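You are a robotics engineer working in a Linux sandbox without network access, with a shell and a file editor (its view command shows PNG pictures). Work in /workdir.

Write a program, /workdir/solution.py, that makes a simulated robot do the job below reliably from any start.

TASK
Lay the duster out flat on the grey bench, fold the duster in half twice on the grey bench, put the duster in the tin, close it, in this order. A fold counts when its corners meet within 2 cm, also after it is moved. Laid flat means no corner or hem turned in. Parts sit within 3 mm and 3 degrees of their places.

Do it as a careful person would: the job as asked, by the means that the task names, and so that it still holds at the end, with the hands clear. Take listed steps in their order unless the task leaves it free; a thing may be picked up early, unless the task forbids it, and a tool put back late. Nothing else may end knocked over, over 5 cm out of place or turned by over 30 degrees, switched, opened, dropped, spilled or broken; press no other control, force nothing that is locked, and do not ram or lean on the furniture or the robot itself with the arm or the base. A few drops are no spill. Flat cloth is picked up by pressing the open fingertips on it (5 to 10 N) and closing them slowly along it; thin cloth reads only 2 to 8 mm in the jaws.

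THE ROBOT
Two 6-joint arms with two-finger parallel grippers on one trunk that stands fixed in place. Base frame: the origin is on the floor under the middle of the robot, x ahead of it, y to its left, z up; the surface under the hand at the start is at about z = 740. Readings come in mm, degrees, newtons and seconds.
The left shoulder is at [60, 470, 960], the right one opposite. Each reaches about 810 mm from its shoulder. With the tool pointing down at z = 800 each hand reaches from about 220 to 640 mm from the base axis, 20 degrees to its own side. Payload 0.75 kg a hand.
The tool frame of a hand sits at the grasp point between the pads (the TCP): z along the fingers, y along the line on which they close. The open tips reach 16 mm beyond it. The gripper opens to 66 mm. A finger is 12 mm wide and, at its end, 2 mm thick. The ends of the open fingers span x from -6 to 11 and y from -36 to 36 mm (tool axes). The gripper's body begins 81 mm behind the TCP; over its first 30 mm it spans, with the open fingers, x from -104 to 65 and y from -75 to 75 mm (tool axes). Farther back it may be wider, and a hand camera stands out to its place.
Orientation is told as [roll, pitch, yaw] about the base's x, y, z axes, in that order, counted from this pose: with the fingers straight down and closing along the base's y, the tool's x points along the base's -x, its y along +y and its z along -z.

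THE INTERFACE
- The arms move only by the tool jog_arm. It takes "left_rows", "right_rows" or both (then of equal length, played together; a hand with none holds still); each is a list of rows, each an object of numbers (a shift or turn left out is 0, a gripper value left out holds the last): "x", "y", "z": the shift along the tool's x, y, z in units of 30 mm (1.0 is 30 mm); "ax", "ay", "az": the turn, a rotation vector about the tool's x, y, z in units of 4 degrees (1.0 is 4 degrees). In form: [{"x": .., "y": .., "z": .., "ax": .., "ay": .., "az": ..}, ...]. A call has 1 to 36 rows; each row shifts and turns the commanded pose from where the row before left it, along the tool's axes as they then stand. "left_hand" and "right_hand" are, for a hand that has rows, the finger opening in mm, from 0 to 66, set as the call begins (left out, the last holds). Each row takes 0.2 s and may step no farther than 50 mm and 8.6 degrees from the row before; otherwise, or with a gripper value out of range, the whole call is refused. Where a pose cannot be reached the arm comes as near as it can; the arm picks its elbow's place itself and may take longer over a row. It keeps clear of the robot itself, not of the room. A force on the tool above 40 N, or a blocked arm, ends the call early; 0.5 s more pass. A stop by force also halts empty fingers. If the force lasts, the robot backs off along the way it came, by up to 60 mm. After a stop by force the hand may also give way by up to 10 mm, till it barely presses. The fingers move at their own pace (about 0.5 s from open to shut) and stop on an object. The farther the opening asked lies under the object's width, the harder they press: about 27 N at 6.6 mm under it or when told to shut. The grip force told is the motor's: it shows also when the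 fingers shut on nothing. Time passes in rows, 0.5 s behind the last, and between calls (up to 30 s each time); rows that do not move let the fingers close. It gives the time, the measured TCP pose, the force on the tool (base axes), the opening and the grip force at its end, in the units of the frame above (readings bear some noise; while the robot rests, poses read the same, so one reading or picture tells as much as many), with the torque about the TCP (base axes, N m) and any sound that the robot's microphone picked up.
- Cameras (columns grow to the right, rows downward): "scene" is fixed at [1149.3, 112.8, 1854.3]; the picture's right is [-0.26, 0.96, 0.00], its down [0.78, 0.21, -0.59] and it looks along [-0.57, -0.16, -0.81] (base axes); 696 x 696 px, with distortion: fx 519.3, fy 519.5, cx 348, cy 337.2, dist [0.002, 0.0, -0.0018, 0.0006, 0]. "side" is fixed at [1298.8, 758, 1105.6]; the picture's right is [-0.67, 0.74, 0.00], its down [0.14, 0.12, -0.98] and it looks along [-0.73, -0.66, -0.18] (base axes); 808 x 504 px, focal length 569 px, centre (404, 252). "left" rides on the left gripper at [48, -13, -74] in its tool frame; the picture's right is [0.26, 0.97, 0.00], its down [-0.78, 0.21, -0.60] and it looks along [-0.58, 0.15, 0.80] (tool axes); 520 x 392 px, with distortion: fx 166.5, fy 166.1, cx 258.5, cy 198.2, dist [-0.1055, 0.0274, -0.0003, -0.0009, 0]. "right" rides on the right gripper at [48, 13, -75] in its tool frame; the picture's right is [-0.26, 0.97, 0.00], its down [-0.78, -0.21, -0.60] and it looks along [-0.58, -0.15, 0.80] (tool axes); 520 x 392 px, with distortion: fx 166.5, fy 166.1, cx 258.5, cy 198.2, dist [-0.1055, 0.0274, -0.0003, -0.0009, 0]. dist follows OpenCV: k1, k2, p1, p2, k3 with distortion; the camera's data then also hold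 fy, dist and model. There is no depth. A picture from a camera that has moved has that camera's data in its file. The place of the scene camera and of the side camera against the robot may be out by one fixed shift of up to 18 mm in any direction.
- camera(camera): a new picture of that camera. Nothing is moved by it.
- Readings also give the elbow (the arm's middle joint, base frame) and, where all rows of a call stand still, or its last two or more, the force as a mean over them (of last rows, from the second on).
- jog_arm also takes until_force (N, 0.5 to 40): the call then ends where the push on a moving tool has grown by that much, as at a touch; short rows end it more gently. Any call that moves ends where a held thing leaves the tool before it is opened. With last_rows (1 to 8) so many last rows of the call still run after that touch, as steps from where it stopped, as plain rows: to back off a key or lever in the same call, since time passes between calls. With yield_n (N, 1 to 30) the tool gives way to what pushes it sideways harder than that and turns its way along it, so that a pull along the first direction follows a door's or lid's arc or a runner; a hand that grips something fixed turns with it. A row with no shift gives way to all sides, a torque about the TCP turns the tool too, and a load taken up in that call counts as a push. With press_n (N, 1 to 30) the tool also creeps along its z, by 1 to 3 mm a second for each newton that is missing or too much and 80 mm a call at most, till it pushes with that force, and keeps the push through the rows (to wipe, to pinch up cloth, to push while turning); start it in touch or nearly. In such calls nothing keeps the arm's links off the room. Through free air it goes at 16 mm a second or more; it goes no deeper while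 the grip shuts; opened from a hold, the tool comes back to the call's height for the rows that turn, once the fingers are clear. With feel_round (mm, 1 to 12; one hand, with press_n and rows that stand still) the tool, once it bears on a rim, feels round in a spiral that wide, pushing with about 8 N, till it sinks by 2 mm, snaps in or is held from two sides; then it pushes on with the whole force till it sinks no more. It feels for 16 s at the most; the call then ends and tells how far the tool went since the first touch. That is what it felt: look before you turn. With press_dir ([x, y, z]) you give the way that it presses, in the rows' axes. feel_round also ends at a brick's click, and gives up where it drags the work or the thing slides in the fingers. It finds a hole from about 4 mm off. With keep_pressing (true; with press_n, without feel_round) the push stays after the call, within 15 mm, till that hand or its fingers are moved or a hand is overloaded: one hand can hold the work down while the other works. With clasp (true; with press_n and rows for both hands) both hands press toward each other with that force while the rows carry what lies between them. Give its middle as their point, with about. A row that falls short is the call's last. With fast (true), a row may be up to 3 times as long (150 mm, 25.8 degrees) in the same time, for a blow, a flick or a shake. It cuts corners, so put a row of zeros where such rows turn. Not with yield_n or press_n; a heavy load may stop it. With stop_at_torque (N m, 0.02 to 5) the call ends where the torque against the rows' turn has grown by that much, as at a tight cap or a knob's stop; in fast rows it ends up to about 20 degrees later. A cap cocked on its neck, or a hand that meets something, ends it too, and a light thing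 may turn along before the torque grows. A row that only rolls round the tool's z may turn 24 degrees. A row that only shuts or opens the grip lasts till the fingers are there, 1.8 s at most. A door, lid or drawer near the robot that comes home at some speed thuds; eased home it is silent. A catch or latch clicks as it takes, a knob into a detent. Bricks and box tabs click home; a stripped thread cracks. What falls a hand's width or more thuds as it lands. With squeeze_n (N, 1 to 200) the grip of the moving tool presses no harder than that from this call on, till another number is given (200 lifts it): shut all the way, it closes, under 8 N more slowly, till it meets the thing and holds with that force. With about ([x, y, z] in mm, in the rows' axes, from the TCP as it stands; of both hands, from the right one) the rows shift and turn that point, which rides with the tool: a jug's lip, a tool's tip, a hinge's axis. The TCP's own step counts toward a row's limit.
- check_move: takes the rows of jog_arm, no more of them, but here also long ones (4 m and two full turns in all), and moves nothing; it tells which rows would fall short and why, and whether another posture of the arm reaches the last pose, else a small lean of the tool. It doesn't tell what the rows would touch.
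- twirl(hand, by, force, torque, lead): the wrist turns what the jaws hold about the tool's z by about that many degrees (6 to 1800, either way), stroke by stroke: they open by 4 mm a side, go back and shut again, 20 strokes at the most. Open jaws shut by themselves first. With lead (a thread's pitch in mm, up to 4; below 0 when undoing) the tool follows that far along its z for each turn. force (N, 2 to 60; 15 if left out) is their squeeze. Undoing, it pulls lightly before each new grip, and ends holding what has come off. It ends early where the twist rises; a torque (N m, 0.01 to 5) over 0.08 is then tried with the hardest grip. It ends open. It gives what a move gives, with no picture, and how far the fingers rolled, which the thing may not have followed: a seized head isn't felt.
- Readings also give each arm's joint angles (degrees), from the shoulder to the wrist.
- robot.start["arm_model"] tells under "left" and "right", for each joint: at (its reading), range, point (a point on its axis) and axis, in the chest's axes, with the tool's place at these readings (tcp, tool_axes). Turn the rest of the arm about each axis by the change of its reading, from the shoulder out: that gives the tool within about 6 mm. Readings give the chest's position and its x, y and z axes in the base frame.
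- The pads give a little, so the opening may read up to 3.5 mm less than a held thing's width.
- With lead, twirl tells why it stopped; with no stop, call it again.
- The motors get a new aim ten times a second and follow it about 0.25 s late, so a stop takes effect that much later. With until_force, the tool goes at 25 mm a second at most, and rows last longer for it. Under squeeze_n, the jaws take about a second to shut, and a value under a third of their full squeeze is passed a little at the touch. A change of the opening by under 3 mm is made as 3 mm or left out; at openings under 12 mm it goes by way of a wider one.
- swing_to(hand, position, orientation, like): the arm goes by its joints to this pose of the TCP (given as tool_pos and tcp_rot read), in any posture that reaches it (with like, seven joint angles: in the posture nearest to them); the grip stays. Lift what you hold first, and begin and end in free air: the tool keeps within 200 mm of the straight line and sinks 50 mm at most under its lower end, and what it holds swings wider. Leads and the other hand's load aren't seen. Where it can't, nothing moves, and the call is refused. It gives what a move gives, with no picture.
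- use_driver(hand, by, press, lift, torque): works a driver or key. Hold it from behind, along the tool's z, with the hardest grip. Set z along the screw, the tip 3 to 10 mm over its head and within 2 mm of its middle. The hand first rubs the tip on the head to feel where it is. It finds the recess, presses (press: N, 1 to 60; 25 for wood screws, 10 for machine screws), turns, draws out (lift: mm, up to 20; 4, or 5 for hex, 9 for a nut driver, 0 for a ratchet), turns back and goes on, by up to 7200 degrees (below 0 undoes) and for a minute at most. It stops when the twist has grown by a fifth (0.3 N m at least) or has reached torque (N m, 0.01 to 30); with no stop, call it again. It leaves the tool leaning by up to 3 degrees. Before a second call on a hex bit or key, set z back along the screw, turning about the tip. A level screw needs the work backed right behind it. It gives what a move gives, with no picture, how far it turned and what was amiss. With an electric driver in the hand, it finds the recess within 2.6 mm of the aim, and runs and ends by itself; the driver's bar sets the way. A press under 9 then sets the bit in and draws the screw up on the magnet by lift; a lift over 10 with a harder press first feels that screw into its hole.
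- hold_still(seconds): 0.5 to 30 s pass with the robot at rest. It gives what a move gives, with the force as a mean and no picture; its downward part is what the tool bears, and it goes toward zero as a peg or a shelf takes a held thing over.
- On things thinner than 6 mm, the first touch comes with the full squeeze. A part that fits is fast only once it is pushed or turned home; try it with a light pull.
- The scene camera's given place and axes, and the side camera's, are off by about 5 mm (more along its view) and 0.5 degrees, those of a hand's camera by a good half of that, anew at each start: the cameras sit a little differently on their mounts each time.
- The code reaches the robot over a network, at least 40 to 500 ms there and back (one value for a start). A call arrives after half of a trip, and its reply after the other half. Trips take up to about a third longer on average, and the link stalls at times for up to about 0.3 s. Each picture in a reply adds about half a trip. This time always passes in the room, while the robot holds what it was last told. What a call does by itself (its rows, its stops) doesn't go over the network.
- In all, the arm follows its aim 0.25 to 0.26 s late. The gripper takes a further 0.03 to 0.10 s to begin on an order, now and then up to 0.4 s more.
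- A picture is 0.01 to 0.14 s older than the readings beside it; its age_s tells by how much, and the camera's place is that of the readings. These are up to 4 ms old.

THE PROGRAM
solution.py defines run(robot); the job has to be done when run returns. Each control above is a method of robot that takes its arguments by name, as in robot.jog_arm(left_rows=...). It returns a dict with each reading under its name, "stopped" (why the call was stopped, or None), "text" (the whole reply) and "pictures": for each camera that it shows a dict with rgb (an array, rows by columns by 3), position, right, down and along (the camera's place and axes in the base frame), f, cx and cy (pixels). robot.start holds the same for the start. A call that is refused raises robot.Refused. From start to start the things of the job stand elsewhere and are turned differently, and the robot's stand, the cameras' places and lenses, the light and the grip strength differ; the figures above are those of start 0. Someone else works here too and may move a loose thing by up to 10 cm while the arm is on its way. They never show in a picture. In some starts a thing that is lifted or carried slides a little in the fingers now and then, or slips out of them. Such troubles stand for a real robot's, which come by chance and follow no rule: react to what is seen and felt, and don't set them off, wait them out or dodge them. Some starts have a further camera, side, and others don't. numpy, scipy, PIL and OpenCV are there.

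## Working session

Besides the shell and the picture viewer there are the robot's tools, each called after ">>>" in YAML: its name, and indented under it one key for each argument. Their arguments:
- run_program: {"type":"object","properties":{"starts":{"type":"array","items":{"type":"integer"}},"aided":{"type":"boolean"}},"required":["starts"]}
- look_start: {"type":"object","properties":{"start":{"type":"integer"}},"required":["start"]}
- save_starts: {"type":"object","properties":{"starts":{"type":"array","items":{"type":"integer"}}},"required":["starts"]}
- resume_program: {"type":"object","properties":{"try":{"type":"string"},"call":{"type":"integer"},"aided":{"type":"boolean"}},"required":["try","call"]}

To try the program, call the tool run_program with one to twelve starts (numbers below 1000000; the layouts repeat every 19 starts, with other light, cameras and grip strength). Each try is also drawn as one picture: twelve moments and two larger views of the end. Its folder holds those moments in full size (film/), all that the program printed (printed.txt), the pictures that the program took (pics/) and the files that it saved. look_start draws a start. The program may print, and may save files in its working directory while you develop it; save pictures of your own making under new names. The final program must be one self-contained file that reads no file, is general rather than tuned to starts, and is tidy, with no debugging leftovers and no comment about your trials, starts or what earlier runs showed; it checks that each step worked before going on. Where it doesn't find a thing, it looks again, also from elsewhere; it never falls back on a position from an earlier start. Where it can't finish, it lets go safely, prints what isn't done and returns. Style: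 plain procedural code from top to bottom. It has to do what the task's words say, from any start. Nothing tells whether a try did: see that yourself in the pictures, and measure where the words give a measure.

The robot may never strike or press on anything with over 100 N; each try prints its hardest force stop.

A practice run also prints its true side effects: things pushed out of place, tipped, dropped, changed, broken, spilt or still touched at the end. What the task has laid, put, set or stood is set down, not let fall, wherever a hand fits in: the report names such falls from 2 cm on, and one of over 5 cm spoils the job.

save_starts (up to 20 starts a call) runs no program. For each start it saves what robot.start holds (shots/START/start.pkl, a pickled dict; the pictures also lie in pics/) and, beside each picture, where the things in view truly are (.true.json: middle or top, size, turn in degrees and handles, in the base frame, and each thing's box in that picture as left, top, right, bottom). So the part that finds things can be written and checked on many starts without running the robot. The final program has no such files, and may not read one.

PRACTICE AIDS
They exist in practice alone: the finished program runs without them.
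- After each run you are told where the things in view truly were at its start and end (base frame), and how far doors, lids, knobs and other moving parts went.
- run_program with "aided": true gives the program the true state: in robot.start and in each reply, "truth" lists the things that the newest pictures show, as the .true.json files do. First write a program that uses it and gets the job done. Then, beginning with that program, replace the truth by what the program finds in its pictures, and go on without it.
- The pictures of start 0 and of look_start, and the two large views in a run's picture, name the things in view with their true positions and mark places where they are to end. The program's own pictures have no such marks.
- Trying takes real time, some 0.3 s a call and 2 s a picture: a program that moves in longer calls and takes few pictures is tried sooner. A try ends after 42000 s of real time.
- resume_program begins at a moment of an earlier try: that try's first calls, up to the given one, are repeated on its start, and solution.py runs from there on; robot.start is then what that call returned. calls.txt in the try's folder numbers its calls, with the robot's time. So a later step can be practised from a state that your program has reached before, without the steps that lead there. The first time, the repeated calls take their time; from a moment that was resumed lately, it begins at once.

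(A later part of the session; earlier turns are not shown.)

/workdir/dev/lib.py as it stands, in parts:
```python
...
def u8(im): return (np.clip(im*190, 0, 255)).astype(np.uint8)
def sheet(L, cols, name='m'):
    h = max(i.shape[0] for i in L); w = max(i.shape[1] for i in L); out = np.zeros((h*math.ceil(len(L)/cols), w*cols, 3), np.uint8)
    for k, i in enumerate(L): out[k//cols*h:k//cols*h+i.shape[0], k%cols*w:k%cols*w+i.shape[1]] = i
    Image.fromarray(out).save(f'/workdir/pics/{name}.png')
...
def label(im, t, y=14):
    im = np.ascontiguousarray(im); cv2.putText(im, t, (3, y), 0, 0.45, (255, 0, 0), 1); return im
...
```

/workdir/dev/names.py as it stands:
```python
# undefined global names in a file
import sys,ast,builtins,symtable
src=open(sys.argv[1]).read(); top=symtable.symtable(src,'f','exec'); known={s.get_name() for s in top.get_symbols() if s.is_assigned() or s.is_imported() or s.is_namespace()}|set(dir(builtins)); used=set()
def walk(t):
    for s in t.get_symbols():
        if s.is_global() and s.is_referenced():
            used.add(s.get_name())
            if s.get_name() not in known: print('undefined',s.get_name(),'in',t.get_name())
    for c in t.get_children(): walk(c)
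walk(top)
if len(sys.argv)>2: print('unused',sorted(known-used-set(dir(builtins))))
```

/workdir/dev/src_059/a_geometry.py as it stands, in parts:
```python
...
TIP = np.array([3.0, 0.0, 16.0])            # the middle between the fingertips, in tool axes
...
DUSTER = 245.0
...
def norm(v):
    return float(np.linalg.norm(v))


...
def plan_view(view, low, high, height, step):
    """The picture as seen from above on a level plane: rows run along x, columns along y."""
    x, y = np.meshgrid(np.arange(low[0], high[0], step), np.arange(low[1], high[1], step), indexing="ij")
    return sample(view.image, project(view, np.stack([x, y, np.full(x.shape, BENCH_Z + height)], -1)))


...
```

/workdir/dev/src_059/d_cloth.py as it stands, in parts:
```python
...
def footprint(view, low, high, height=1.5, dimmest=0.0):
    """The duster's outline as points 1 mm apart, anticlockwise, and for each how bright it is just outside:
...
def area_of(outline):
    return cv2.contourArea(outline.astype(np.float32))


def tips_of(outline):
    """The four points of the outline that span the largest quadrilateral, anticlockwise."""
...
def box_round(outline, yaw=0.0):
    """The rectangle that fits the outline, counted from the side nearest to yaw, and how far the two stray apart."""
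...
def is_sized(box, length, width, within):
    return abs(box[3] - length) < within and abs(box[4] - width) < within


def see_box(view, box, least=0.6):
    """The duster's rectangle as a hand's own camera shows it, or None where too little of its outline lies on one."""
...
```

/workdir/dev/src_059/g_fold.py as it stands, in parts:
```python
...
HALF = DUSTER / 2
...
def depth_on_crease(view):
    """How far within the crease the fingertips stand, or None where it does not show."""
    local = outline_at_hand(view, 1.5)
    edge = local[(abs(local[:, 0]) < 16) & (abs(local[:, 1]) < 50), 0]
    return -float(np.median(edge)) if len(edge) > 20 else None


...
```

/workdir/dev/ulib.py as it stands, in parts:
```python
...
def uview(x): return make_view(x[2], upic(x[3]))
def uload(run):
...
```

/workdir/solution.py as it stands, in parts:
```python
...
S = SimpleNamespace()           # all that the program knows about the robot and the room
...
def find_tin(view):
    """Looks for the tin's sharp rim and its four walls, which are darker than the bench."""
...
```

View /workdir/pics/m.png

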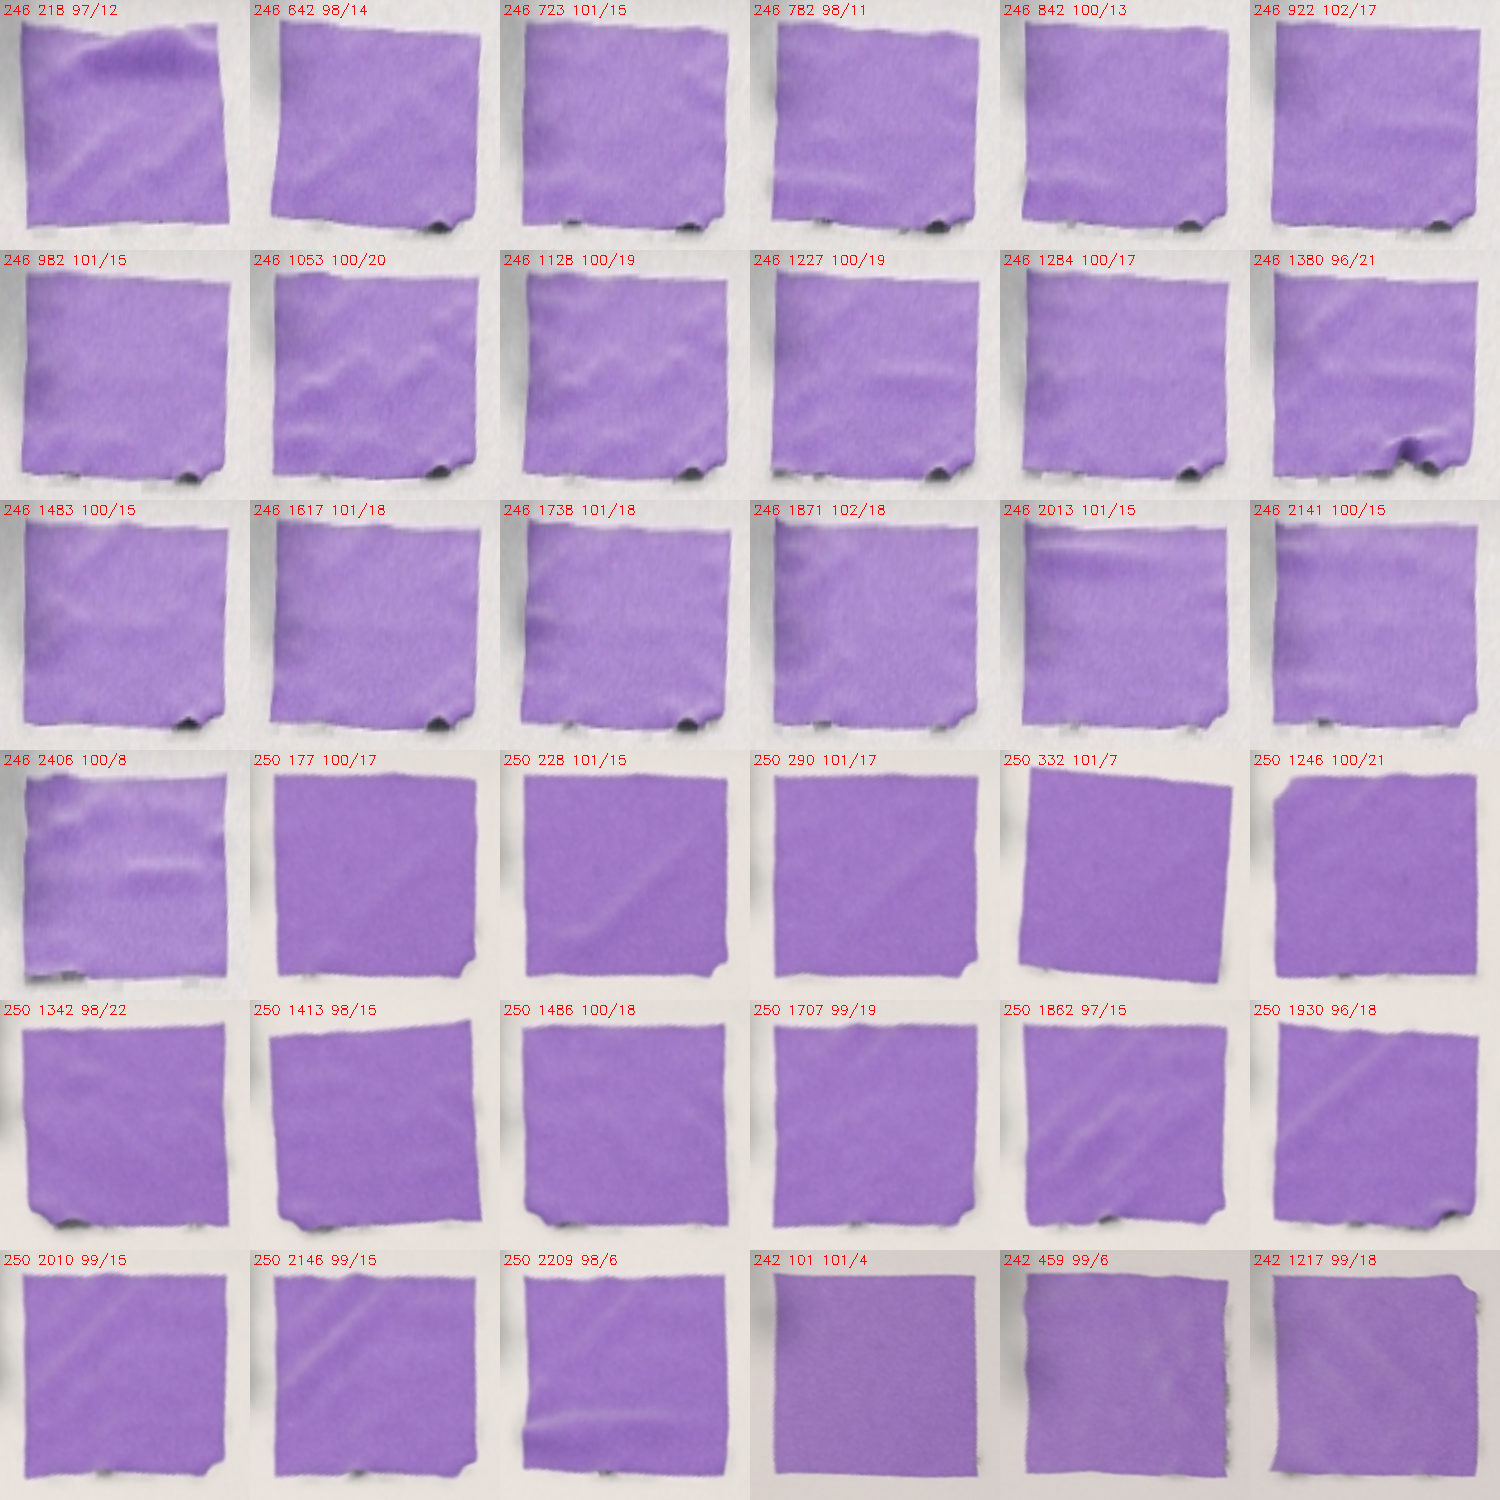

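```bash
cd /workdir && cat > dev/t89.py <<'EOF'
# every attempt at the second fold: strip as seen, last depth picture, last hand picture, result
exec(open('/workdir/dev/ulib.py').read())
L=[]; W=250
for run in sys.argv[1:]:
    uload(run); R=pickle.load(open(f'/tmp/out_{run}.pkl','rb'))
    for i,(x,o) in enumerate(R[:-2]):
        if i<15 or o is None or x[2]!='scene' or R[i+1][0][2]!='left' or R[i+2][0][2]=='right': continue
        box,stray=box_round(o)
        if not(is_sized(box,HALF+5,DUSTER-8,16.) and stray<28): continue
        j=i+1
        while R[j][0][2]=='left': j+=1
        if R[j][1] is None: continue
        box2,st2=box_round(R[j][1]); ok=is_sized(box2,HALF,HALF,14.) and st2<28
        H=[R[k][0] for k in range(i+1,j)]; V=[uview(h) for h in H]
        sb=see_box(V[0],box); ds=[depth_on_crease(v) for v in V[1:] if (v.tcp+v.tool@TIP)[2]<748]
        print(run[-3:],x[0],'OK' if ok else 'FAIL',box[3:],None if sb is None else sb[3:],[None if d is None else round(d,1) for d in ds],[h[0] for h in H],R[j][0][0])
        if ok: continue
        def pv(x,o,t):
            lo=(o.min(0)+o.max(0))/2-150; return label(u8(plan_view(uview(x),lo,lo+299.9,1.5,300/W)),t)
        raw=lambda h: label(cv2.resize(np.array(Image.open(h[3]).convert('RGB'))[:330,95:425],(W,W)),str(h[0]))
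        low=[h for h,v in zip(H[1:],V[1:]) if (v.tcp+v.tool@TIP)[2]<748]; late=[h for h in H[1:] if h not in low]
        blank=np.zeros((W,W,3),np.uint8)
        L+=[pv(x,o,f'{run[-3:]} {x[0]}'),raw(low[-1]) if low else raw(H[0]),pv(*R[j],'after'+(' (late pic)' if late else ''))]
sheet(L,6)
EOF
python3 dev/t89.py 059_start24{1,2,3,4,5,6,7,8,9} 059_start25{0,1,2}; ls -t dev/*.py | head -40 | tr '\n' ' '
```

```text
241 115 OK [117.7 242.1] [120.2 239.8] [5.0, 3.0] [117, 126, 133, 155] 164
242 127 FAIL [120.5 242.2] [115.7 244.3] [10.2, 4.0, 1.1] [129, 137, 148, 155, 178] 182
242 192 FAIL [128.  221.2] [126.8 222.8] [] [194] 198
242 207 FAIL [134.7 235.9] [133.8 235.8] [] [209] 213
242 223 FAIL [135.5 240.4] [135.4 241.3] [] [225] 231
242 483 FAIL [123.2 240.3] [119.5 245.5] [7.0, 2.1] [485, 493, 505] 530
242 540 FAIL [122.9 229.8] [123.6 235.8] [14.9, 6.0, 1.3] [542, 550, 557, 564, 588] 592
242 1622 OK [120.  244.9] [121.8 244.6] [3.0] [1624, 1636, 1658] 1666
243 168 OK [121.2 243.7] [121.7 241.7] [4.7, -0.2, 3.1] [170, 178, 187, 194, 214] 223
244 219 OK [139.6 243.5] [117.5 245.3] [13.5, 7.3, 3.0] [221, 230, 238, 245, 266] 274
245 268 OK [120.  240.8] [120.8 243.9] [2.3] [270, 276, 298] 307
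246 242 FAIL [128.9 240.9] [120.2 240.8] [3.9] [244, 252] 273
246 2428 OK [135.9 242.2] [119.7 241.5] [7.6, 2.0] [2430, 2438, 2446, 2470] 2478
247 479 FAIL [128.1 243.8] [120.1 241.1] [4.9, 5.9, 1.0] [481, 491, 502, 511, 537] 541
247 760 FAIL [132.9 240. ] [117.  237.3] [4.8, 5.5, 2.6] [762, 771, 779, 788] 814
247 823 FAIL [135.9 231.1] [124.3 229.1] [8.6, 5.7, 0.9] [825, 832, 842, 850] 877
247 887 FAIL [125.1 226.7] [108.7 229.3] [None] [889, 897] 926
247 1380 OK [118.9 242.4] [119.2 239.3] [2.8] [1382, 1390, 1414] 1422
248 1355 OK [119.7 244.6] [122.2 243.9] [3.0] [1357, 1365, 1388] 1397
249 204 OK [121.2 243.7] [122.3 244.9] [4.0] [206, 214, 237] 246
250 356 FAIL [118.2 242.5] [120.1 241.7] [4.4, 0.6] [358, 367, 375] 399
250 2233 OK [117.9 242.8] [122.  243.3] [3.9] [2235, 2244, 2268] 2277
251 324 FAIL [119.1 245. ] [120.4 242.4] [2.0] [326, 336] 358
251 368 FAIL [118.3 247.3] [119.9 245.9] [4.1, 1.5] [370, 375, 383] 402
251 411 OK [116.9 245.6] [116.8 246.8] [3.5] [413, 421, 444] 453
252 962 OK [117.8 242.8] [120.5 240.2] [6.4, 3.0] [964, 972, 980, 1004] 1013
dev/t89.py dev/t88.py dev/t87.py dev/t86.py dev/t85.py dev/ulib.py dev/solution_059.py dev/t84.py dev/t83.py dev/tidy.py dev/t82.py dev/t81.py dev/t80.py dev/full.py dev/t79.py dev/t78.py dev/t77.py dev/t76.py dev/t75.py dev/t74.py dev/t73.py dev/t72.py dev/t71.py dev/t70.py dev/t62.py dev/t61.py dev/t60.py dev/x2.py dev/t59.py dev/t58.py dev/t57.py dev/t56.py dev/t55.py dev/t54.py dev/x1.py dev/blobs.py dev/shots.py dev/f3.py dev/t50.py dev/smoke.py 
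```

View /workdir/pics/m.png

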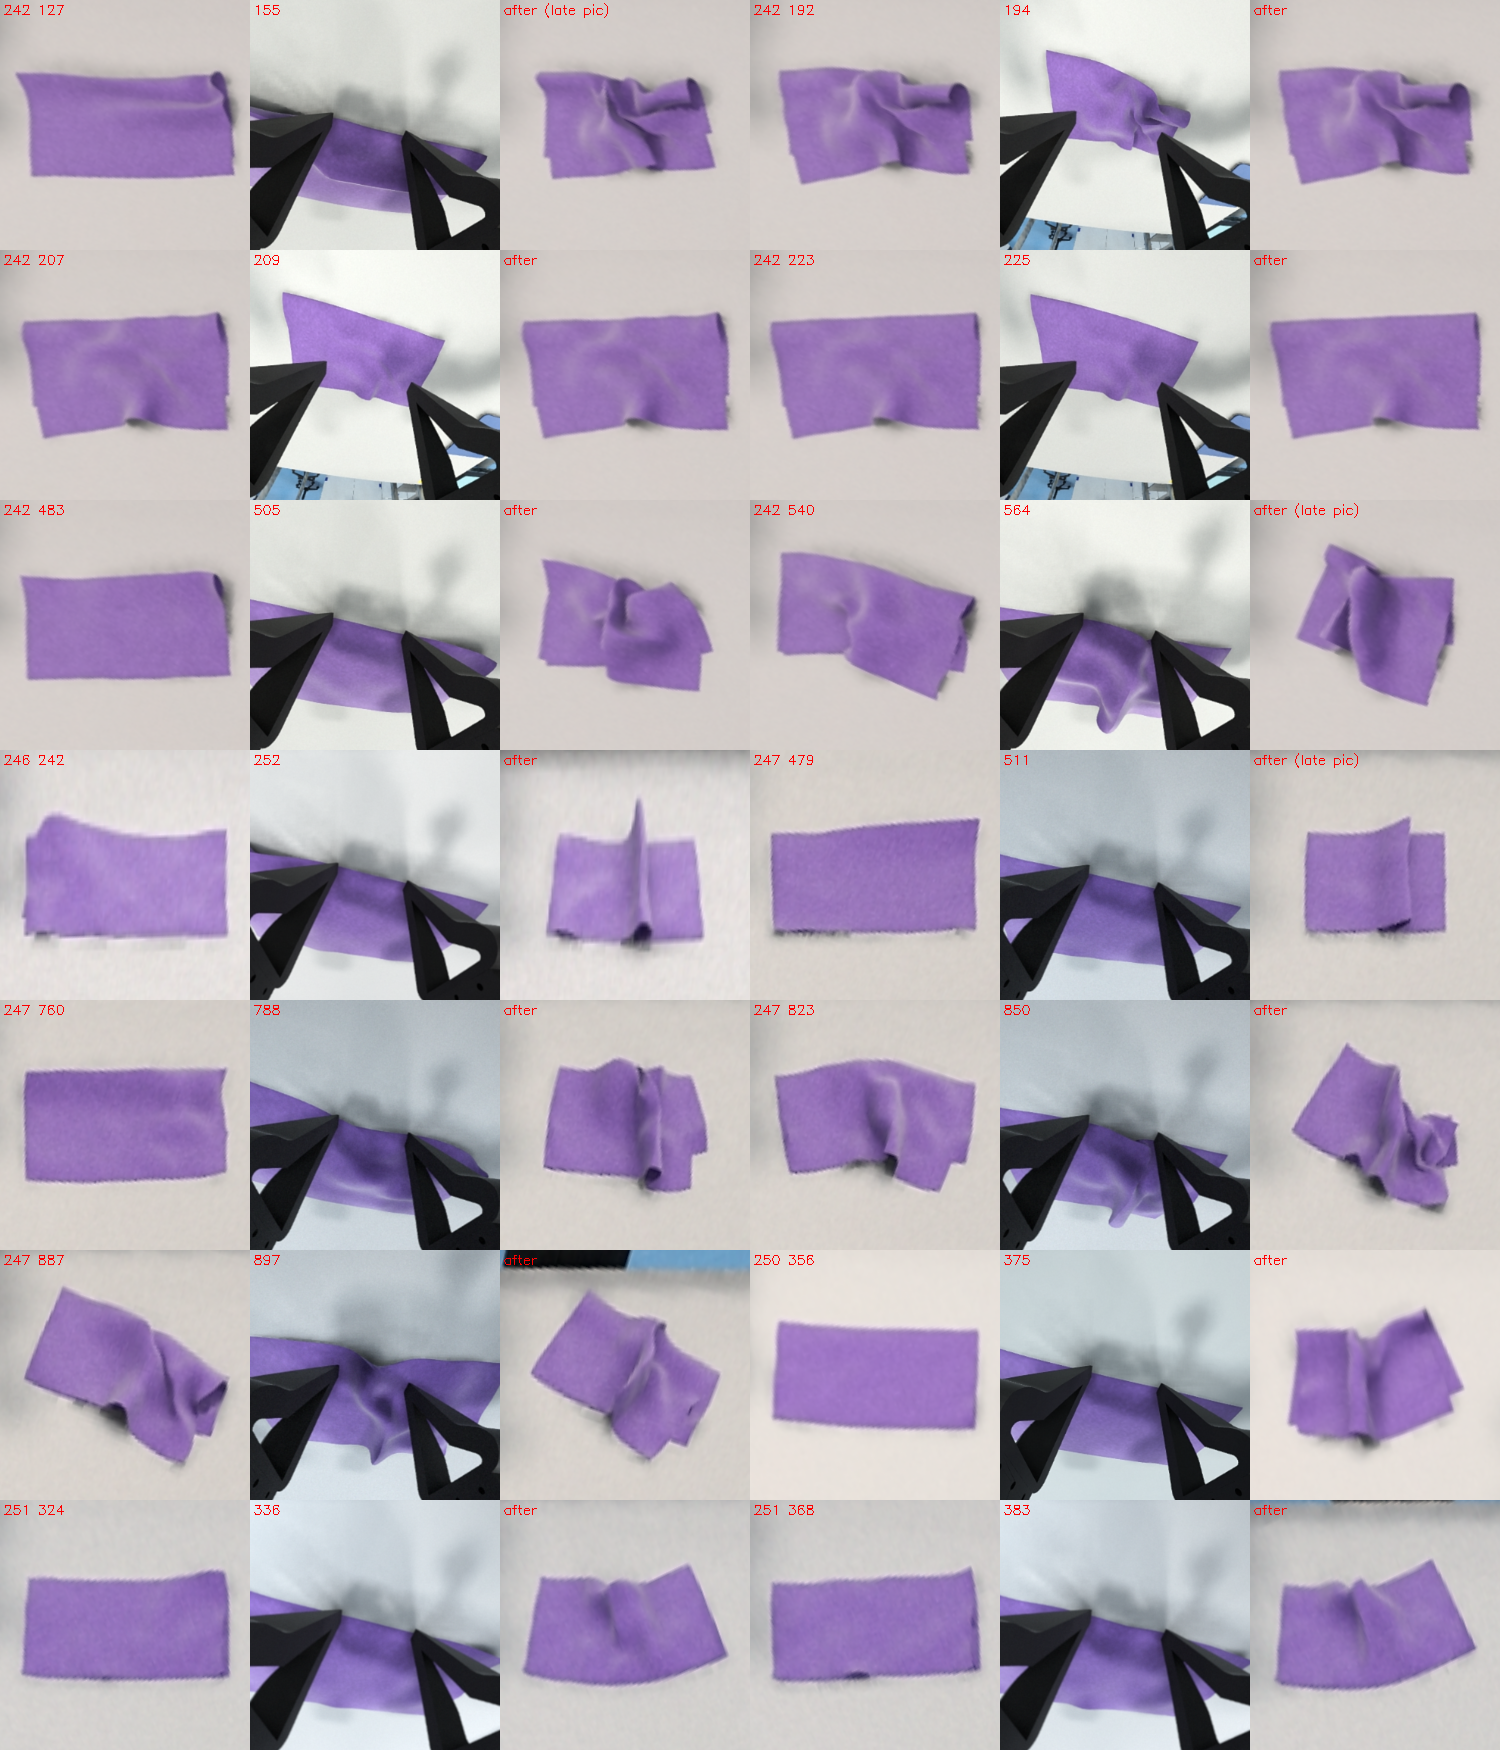

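```bash
cd /workdir && cat > dev/t90.py <<'EOF'
# for each try: the last flat state, the strip from the hand camera, the packet on the bench and in the tin
exec(open('/workdir/dev/ulib.py').read())
L=[]; W=250
for run in sys.argv[1:]:
    F=uload(run); R=pickle.load(open(f'/tmp/out_{run}.pkl','rb'))
    sc=[(i,x,o,)+box_round(o) for i,(x,o) in enumerate(R) if i>14 and o is not None and x[2]=='scene']
    flat=[e for e in sc if is_sized(e[3],DUSTER,DUSTER,13) and e[4]<13][-1]
    pk=[e for e in sc if e[0]>flat[0] and is_sized(e[3],HALF,HALF,14.) and R[e[0]+1][0][2]=='left'][0]
    st=[e for e in sc if flat[0]<e[0]<pk[0]][-1]
    def pv(x,mid,t,span=300,h=1.5): return label(u8(plan_view(uview(x),mid-span/2,mid+span/2-.1,h,span/W)),t)
    tips=tips_of(flat[2]); sides=np.linalg.norm(tips-np.roll(tips,1,0),axis=1)
    v=uview(R[st[0]+1][0]); sb=see_box(v,st[3])
    v2=uview(R[pk[0]+1][0]); o=footprint(v2,pk[3][:2]-200,pk[3][:2]+200,3.0)[0]; s2=np.array(cv2.minAreaRect(o.astype(np.float32))[1])
    print(run[-3:],'flat',flat[1][:2],flat[3][3:],f'stray {flat[4]:.0f}','sides',sides.round(),'| strip',sb[3:],'| packet',s2,f'{area_of(o)/s2.prod():.2f}')
    L+=[pv(flat[1],flat[3][:2],f'{run[-3:]} flat'),pv(R[st[0]+1][0],sb[:2],'strip (hand)'),pv(R[pk[0]+1][0],pk[3][:2],'packet (hand)',200,3.0)]
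sheet(L,6)
EOF
python3 dev/t90.py 059_start24{1,2,3,4,5,6,7,8,9} 059_start25{0,1,2}; cat dev/x1.py dev/x2.py | cut -c1-220 | head -90
```

```text
241 flat (93, 138.4) [239.1 240.2] stray 7 sides [238. 237. 240. 236.] | strip [120.2 239.8] | packet [124.8 124.6] 0.96
242 flat (1599, 2640.5) [237.5 241.5] stray 7 sides [237. 229. 236. 231.] | strip [121.8 244.6] | packet [123.5 124. ] 0.96
243 flat (143, 254.5) [244.8 240.8] stray 4 sides [236. 249. 240. 241.] | strip [121.7 241.7] | packet [126.8 124. ] 0.96
244 flat (195, 304.7) [242.8 244.6] stray 4 sides [242. 236. 241. 242.] | strip [117.5 245.3] | packet [127.1 123.4] 0.96
245 flat (244, 427.2) [235.6 239.2] stray 7 sides [232. 236. 237. 238.] | strip [120.8 243.9] | packet [126.6 124. ] 0.96
246 flat (2406, 3938.6) [239.2 242.3] stray 8 sides [237. 233. 238. 240.] | strip [119.7 241.5] | packet [125.5 124.3] 0.95
247 flat (1353, 2002.8) [234.1 241. ] stray 10 sides [228. 240. 241. 237.] | strip [119.2 239.3] | packet [125.1 125.5] 0.94
248 flat (1332, 2248.4) [237.8 238.5] stray 13 sides [227. 240. 240. 229.] | strip [122.2 243.9] | packet [123.8 123.4] 0.96
249 flat (177, 306.0) [244.5 241.6] stray 5 sides [235. 239. 239. 240.] | strip [122.3 244.9] | packet [123.3 125.4] 0.97
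250 flat (2209, 3378.7) [234.7 240.7] stray 6 sides [236. 228. 237. 238.] | strip [122.  243.3] | packet [125.9 125.5] 0.96
251 flat (299, 512.8) [237.  238.5] stray 9 sides [235. 231. 234. 227.] | strip [116.8 246.8] | packet [124.7 121.5] 0.96
252 flat (938, 1397.2) [240.3 242.5] stray 11 sides [226. 248. 239. 237.] | strip [120.5 240.2] | packet [123.4 123.3] 0.96
VERBOSE = True
LIMIT = 1e9
import os
def body(robot):
    global ASIDE
    resumed(robot); R = np.random.default_rng(int.from_bytes(os.urandom(4), 'big'))
    depth, ASIDE = R.uniform(-2.5, 2.5), R.uniform(-4, 4)
    print('depth', round(depth, 1), 'aside', round(ASIDE, 1), _time.strftime('%H:%M:%S'))
    pose = pinch_crease(np.array([396.0, 40.7, -0.4, 119.0, 243.0]), depth)
    if pose is not None:
        inward = unit(-pose[1][:2, 0]); hand = 'left'
        move({hand: [(pose[0] + np.r_[a * inward, h], aim_of(hand)[1]) for a, h in RIDGE[:-2]]}, 10.0); shot('drawn')
def run(robot): dev_run(robot, body)
VERBOSE = False
LIMIT = 500
_trail_down = trail_down
def trail_down(paths, quick):
    if quick or 'left' not in paths: return _trail_down(paths, quick)
    hand, path = next(iter(paths.items()))
    for k, pose in enumerate(path):
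        move({hand: pose}, 16.0 if k < len(path) - 1 else 9.0)
        if k in (1, 2, 3, 4):
            glance('side' if 'side' in S.robot.start['pictures'] else 'scene')
            note('trail', hand, k, pose_of(hand)[0] - [0, 0, 740], true_corners() - pose_of(hand)[0] * [1, 1, 0] - [0, 0, 740], quiet=True)
def run(robot): dev_run(robot, job)
```

View /workdir/pics/m.png

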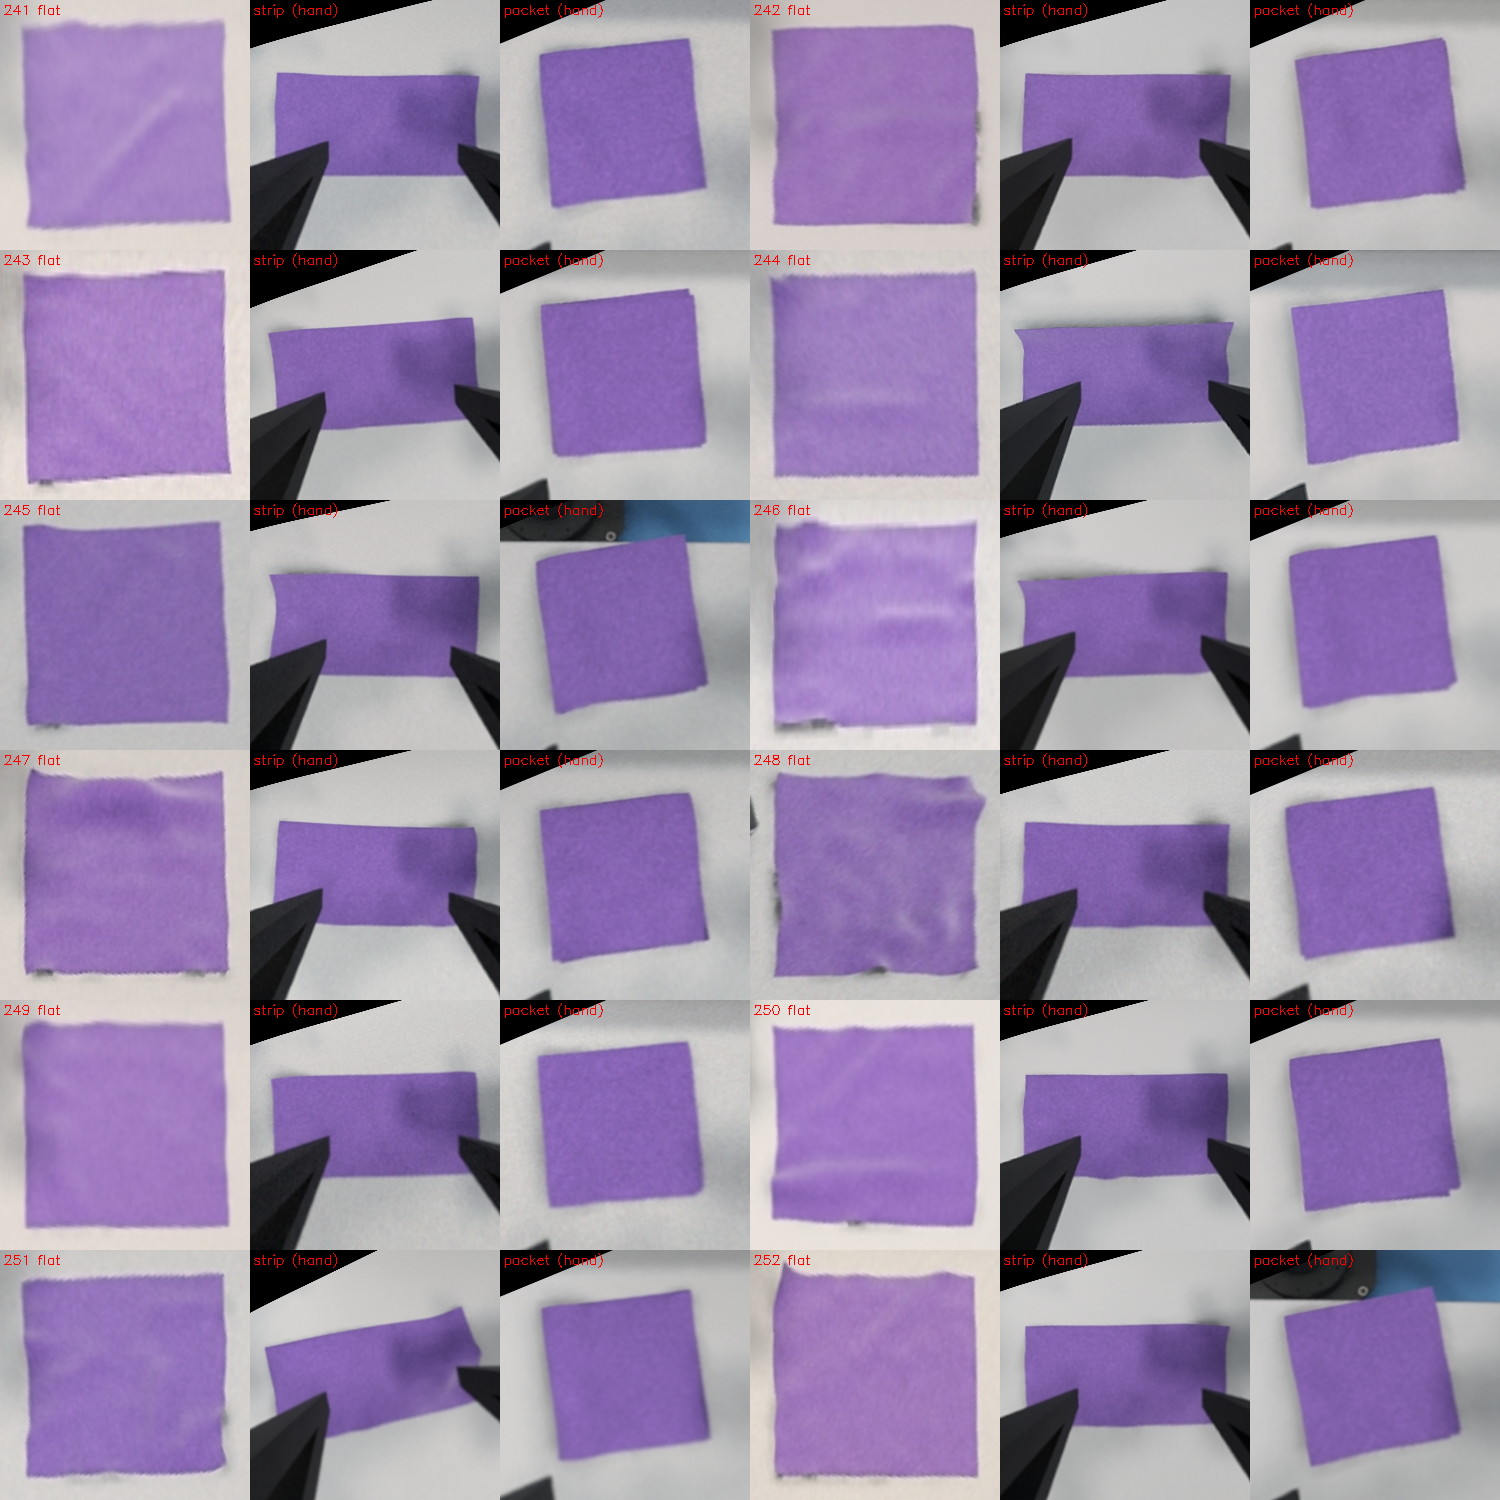

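```bash
cd /workdir && cat > dev/t91.py <<'EOF'
exec(open('/workdir/dev/ulib.py').read())
L=[]
def raw(x,t=''): return label(cv2.resize(np.array(Image.open(x[3]).convert('RGB')),(500,377)),f'{t} {x[0]}')
F=uload('059_start248'); H=[x for x in F if x[0]>1332][:2]; L+=[raw(h,'248') for h in H]
L.append(u8(plan_view(uview(H[0]),np.array([200.,-40]),np.array([388.,210]),1.5,0.5)))
for run in ('059_start250','059_start248','059_start244'):
    F=uload(run); prev=S.things['tin'].copy(); print(run,prev)
    for x in F[::1]:
        if x[2]!='scene' or x[0]<(2260 if '250' in run else 1380 if '248' in run else 260) and x[0]%7: continue
        t=find_tin(uview(x))
        if t is not None and norm((t-prev)[:2])>9: print('  ',x[:3],t); prev=t
for run,ns in (('059_start250',(290,1707,2146)),('059_start246',(923,1738,2141))):
    F=uload(run)
    for n in ns:
        L+=[raw(x,run[-3:]) for x in F if x[0]>n and x[2]=='left'][:1]
sheet(L,3)
EOF
python3 dev/t91.py; for r in 049 052 053; do d=$(ls -d runs/${r}_*|head -1); echo "== $d"; sed -n '/^def shot/,$p' $d/solution.py | tail -n +4 | cut -c1-200 | head -40; done
```

```text
059_start250 [ 416.1 -222.1    3. ]
   (210, 317.8, 'scene') [ 325.6 -236.4    3. ]
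059_start248 [ 360.6 -219.     8.6]
   (861, 1421.8, 'scene') [ 339.9 -228.7   15. ]
059_start244 [ 388.2 -368.9   42.7]
   (303, 478.4, 'scene') [ 397.9 -375.2  -45. ]
== runs/049_start32
BLOBS = [
 ([[460.0, 164.0, 741.0], [461.0, -83.0, 741.0], [464.0, -82.0, 741.0], [464.0, 160.0, 745.0]], 296.9, 181, '048_start32:181', 'eJzFVntUFNcZX1mWp1Eeq/H4inKsgjysYEEtem8lvCMKuzY2UtfZZXZndV/szoKQg48oqDAo
]
def resumed(robot):
    D = robot.truth.get('duster')
    key, t, n, name, blob = min(BLOBS, key=lambda b: norm(np.array(b[0]) - D['own_corners'])) if D and len(BLOBS) > 1 else BLOBS[0]
    restore(robot, blob); robot.n = n; S.reply = {'time': t}; print('resumed', name); mark('cal'); return name
VERBOSE = True
LIMIT = 1e9
DEPTHS = (2.0,)
def body(robot):
    resumed(robot)
    packet = fold_again(np.array([396.0, 40.7, -0.4, 119.0, 243.0]))
def run(robot): dev_run(robot, body)
== runs/052_start32
BLOBS = [
 ([[460.0, 164.0, 741.0], [461.0, -83.0, 741.0], [464.0, -82.0, 741.0], [464.0, 160.0, 745.0]], 296.9, 181, '048_start32:181', 'eJzFVntUFNcZX1mWp1Eeq/H4inKsgjysYEEtem8lvCMKuzY2UtfZZXZndV/szoKQg48oqDAo
]
def resumed(robot):
    D = robot.truth.get('duster')
    key, t, n, name, blob = min(BLOBS, key=lambda b: norm(np.array(b[0]) - D['own_corners'])) if D and len(BLOBS) > 1 else BLOBS[0]
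    restore(robot, blob); robot.n = n; S.reply = {'time': t}; print('resumed', name); mark('cal'); return name
VERBOSE = True
LIMIT = 1e9
import os
def body(robot):
    global ASIDE
    resumed(robot); R = np.random.default_rng(int.from_bytes(os.urandom(4), 'big'))
    depth, ASIDE = R.uniform(-2.5, 2.5), R.uniform(-4, 4)
    print('depth', round(depth, 1), 'aside', round(ASIDE, 1), _time.strftime('%H:%M:%S'))
    pose = pinch_crease(np.array([396.0, 40.7, -0.4, 119.0, 243.0]), depth)
    if pose is not None:
        inward = unit(-pose[1][:2, 0]); hand = 'left'
        move({hand: [(pose[0] + np.r_[a * inward, h], aim_of(hand)[1]) for a, h in RIDGE[:-2]]}, 10.0); shot('drawn')
def run(robot): dev_run(robot, body)
== runs/053_start32
BLOBS = [
 ([[460.0, 164.0, 741.0], [461.0, -83.0, 741.0], [464.0, -82.0, 741.0], [464.0, 160.0, 745.0]], 296.9, 181, '048_start32:181', 'eJzFVntUFNcZX1mWp1Eeq/H4inKsgjysYEEtem8lvCMKuzY2UtfZZXZndV/szoKQg48oqDAo
]
def resumed(robot):
    D = robot.truth.get('duster')
    key, t, n, name, blob = min(BLOBS, key=lambda b: norm(np.array(b[0]) - D['own_corners'])) if D and len(BLOBS) > 1 else BLOBS[0]
    restore(robot, blob); robot.n = n; S.reply = {'time': t}; print('resumed', name); mark('cal'); return name
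VERBOSE = True
LIMIT = 1e9
import os
def body(robot):
    global ASIDE
    resumed(robot); R = np.random.default_rng(int.from_bytes(os.urandom(4), 'big'))
    depth, ASIDE = R.uniform(-2.5, 2.5), R.uniform(-4, 4)
    print('depth', round(depth, 1), 'aside', round(ASIDE, 1), _time.strftime('%H:%M:%S'))
    pose = pinch_crease(np.array([396.0, 40.7, -0.4, 119.0, 243.0]), depth)
    if pose is not None:
        inward = unit(-pose[1][:2, 0]); hand = 'left'
        move({hand: [(pose[0] + np.r_[a * inward, h], aim_of(hand)[1]) for a, h in RIDGE[:-2]]}, 10.0); shot('drawn')
def run(robot): dev_run(robot, body)
```

View /workdir/pics/m.png

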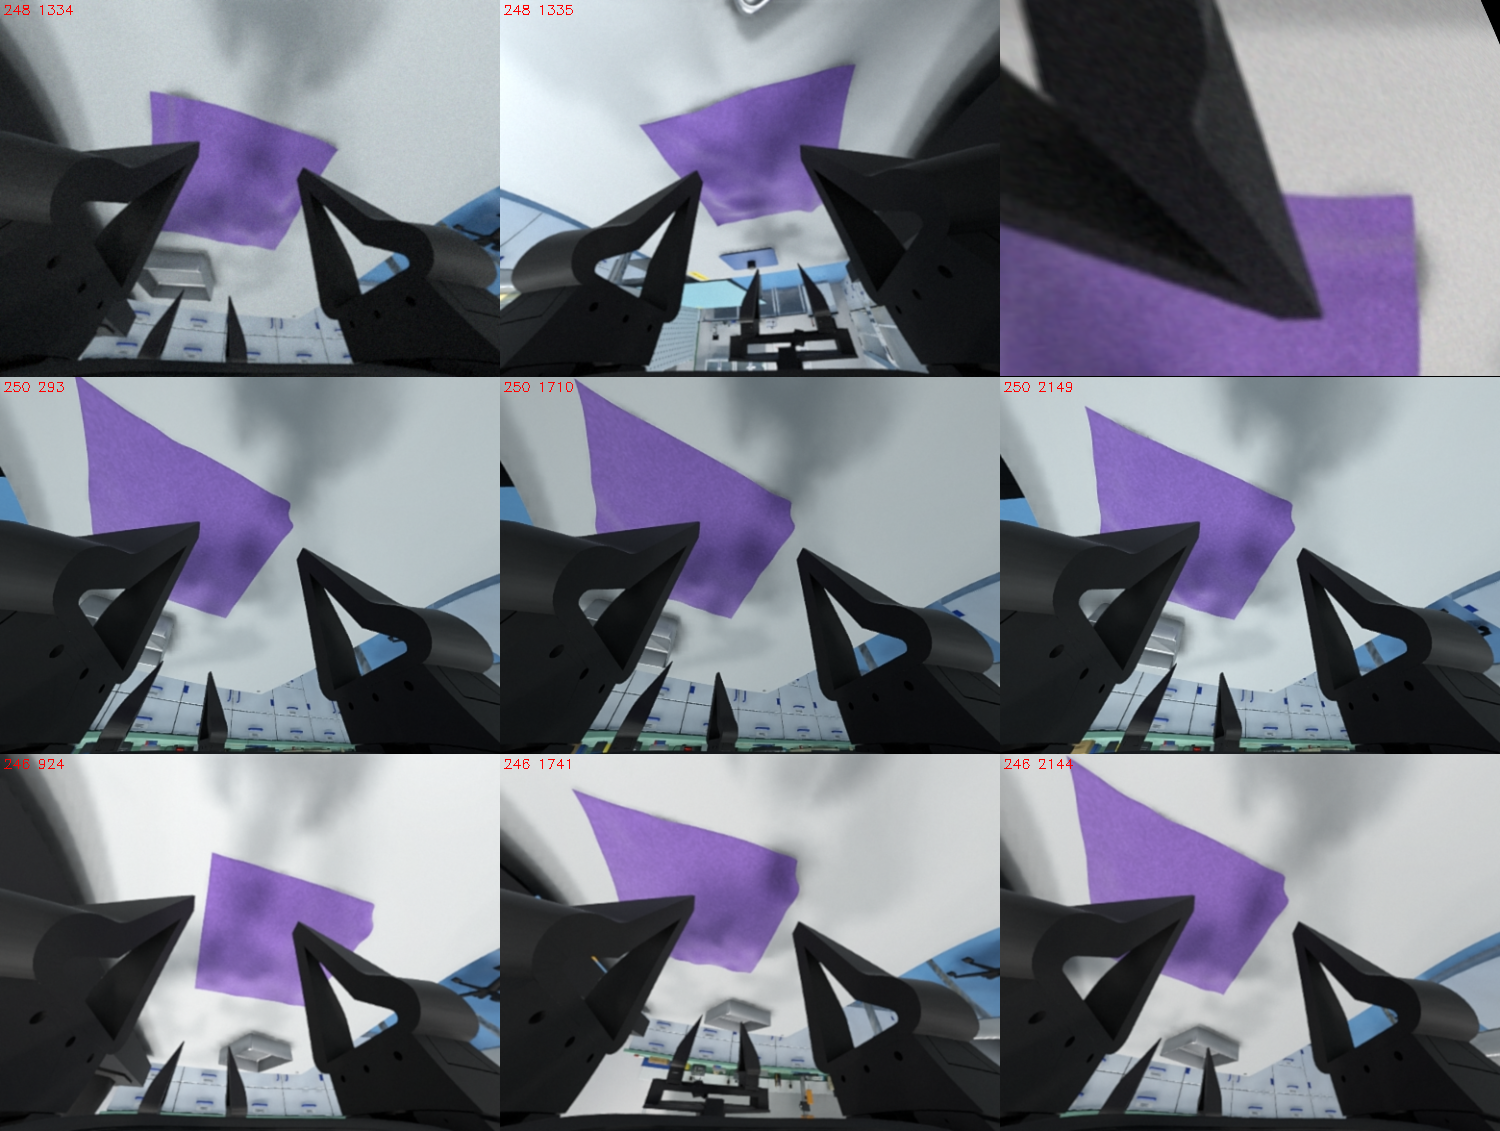

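```bash
cd /workdir; ls src; wc -l src/* solution.py; cmp solution.py dev/solution_059.py && echo same; cat dev/build.sh; cat dev/tidy.py
```

```text
a_geometry.py
b_things.py
c_motion.py
d_cloth.py
e_grips.py
f_flatten.py
g_fold.py
h_lid.py
i_main.py
   269 src/a_geometry.py
   209 src/b_things.py
   192 src/c_motion.py
   169 src/d_cloth.py
   192 src/e_grips.py
   298 src/f_flatten.py
   328 src/g_fold.py
   147 src/h_lid.py
    42 src/i_main.py
  1800 solution.py
  3646 total
same
#!/bin/bash
cd /workdir; cat src/*.py dev/hooks.py "$@" > solution.py; python3 -m py_compile solution.py && rm -rf __pycache__ && echo BUILD OK
import glob, re, subprocess
s = ''.join(open(f).read() for f in sorted(glob.glob('/workdir/src/*.py')))
s = re.sub(r'except OutOfReach as reason:\n(\s+)note\(reason\)', r'except OutOfReach:\n\1pass', s)
s = ''.join(l for l in s.splitlines(True) if not re.match(r'\s*(note|glance|mark|witness|confess|shot)\(', l))
open('/workdir/solution.py', 'w').write(s)
compile(s, 'solution.py', 'exec')
print(len(s.splitlines()), 'lines; longest', max(map(len, s.splitlines())))
subprocess.run(['python3', '/workdir/dev/names.py', '/workdir/solution.py', 'x'])
```

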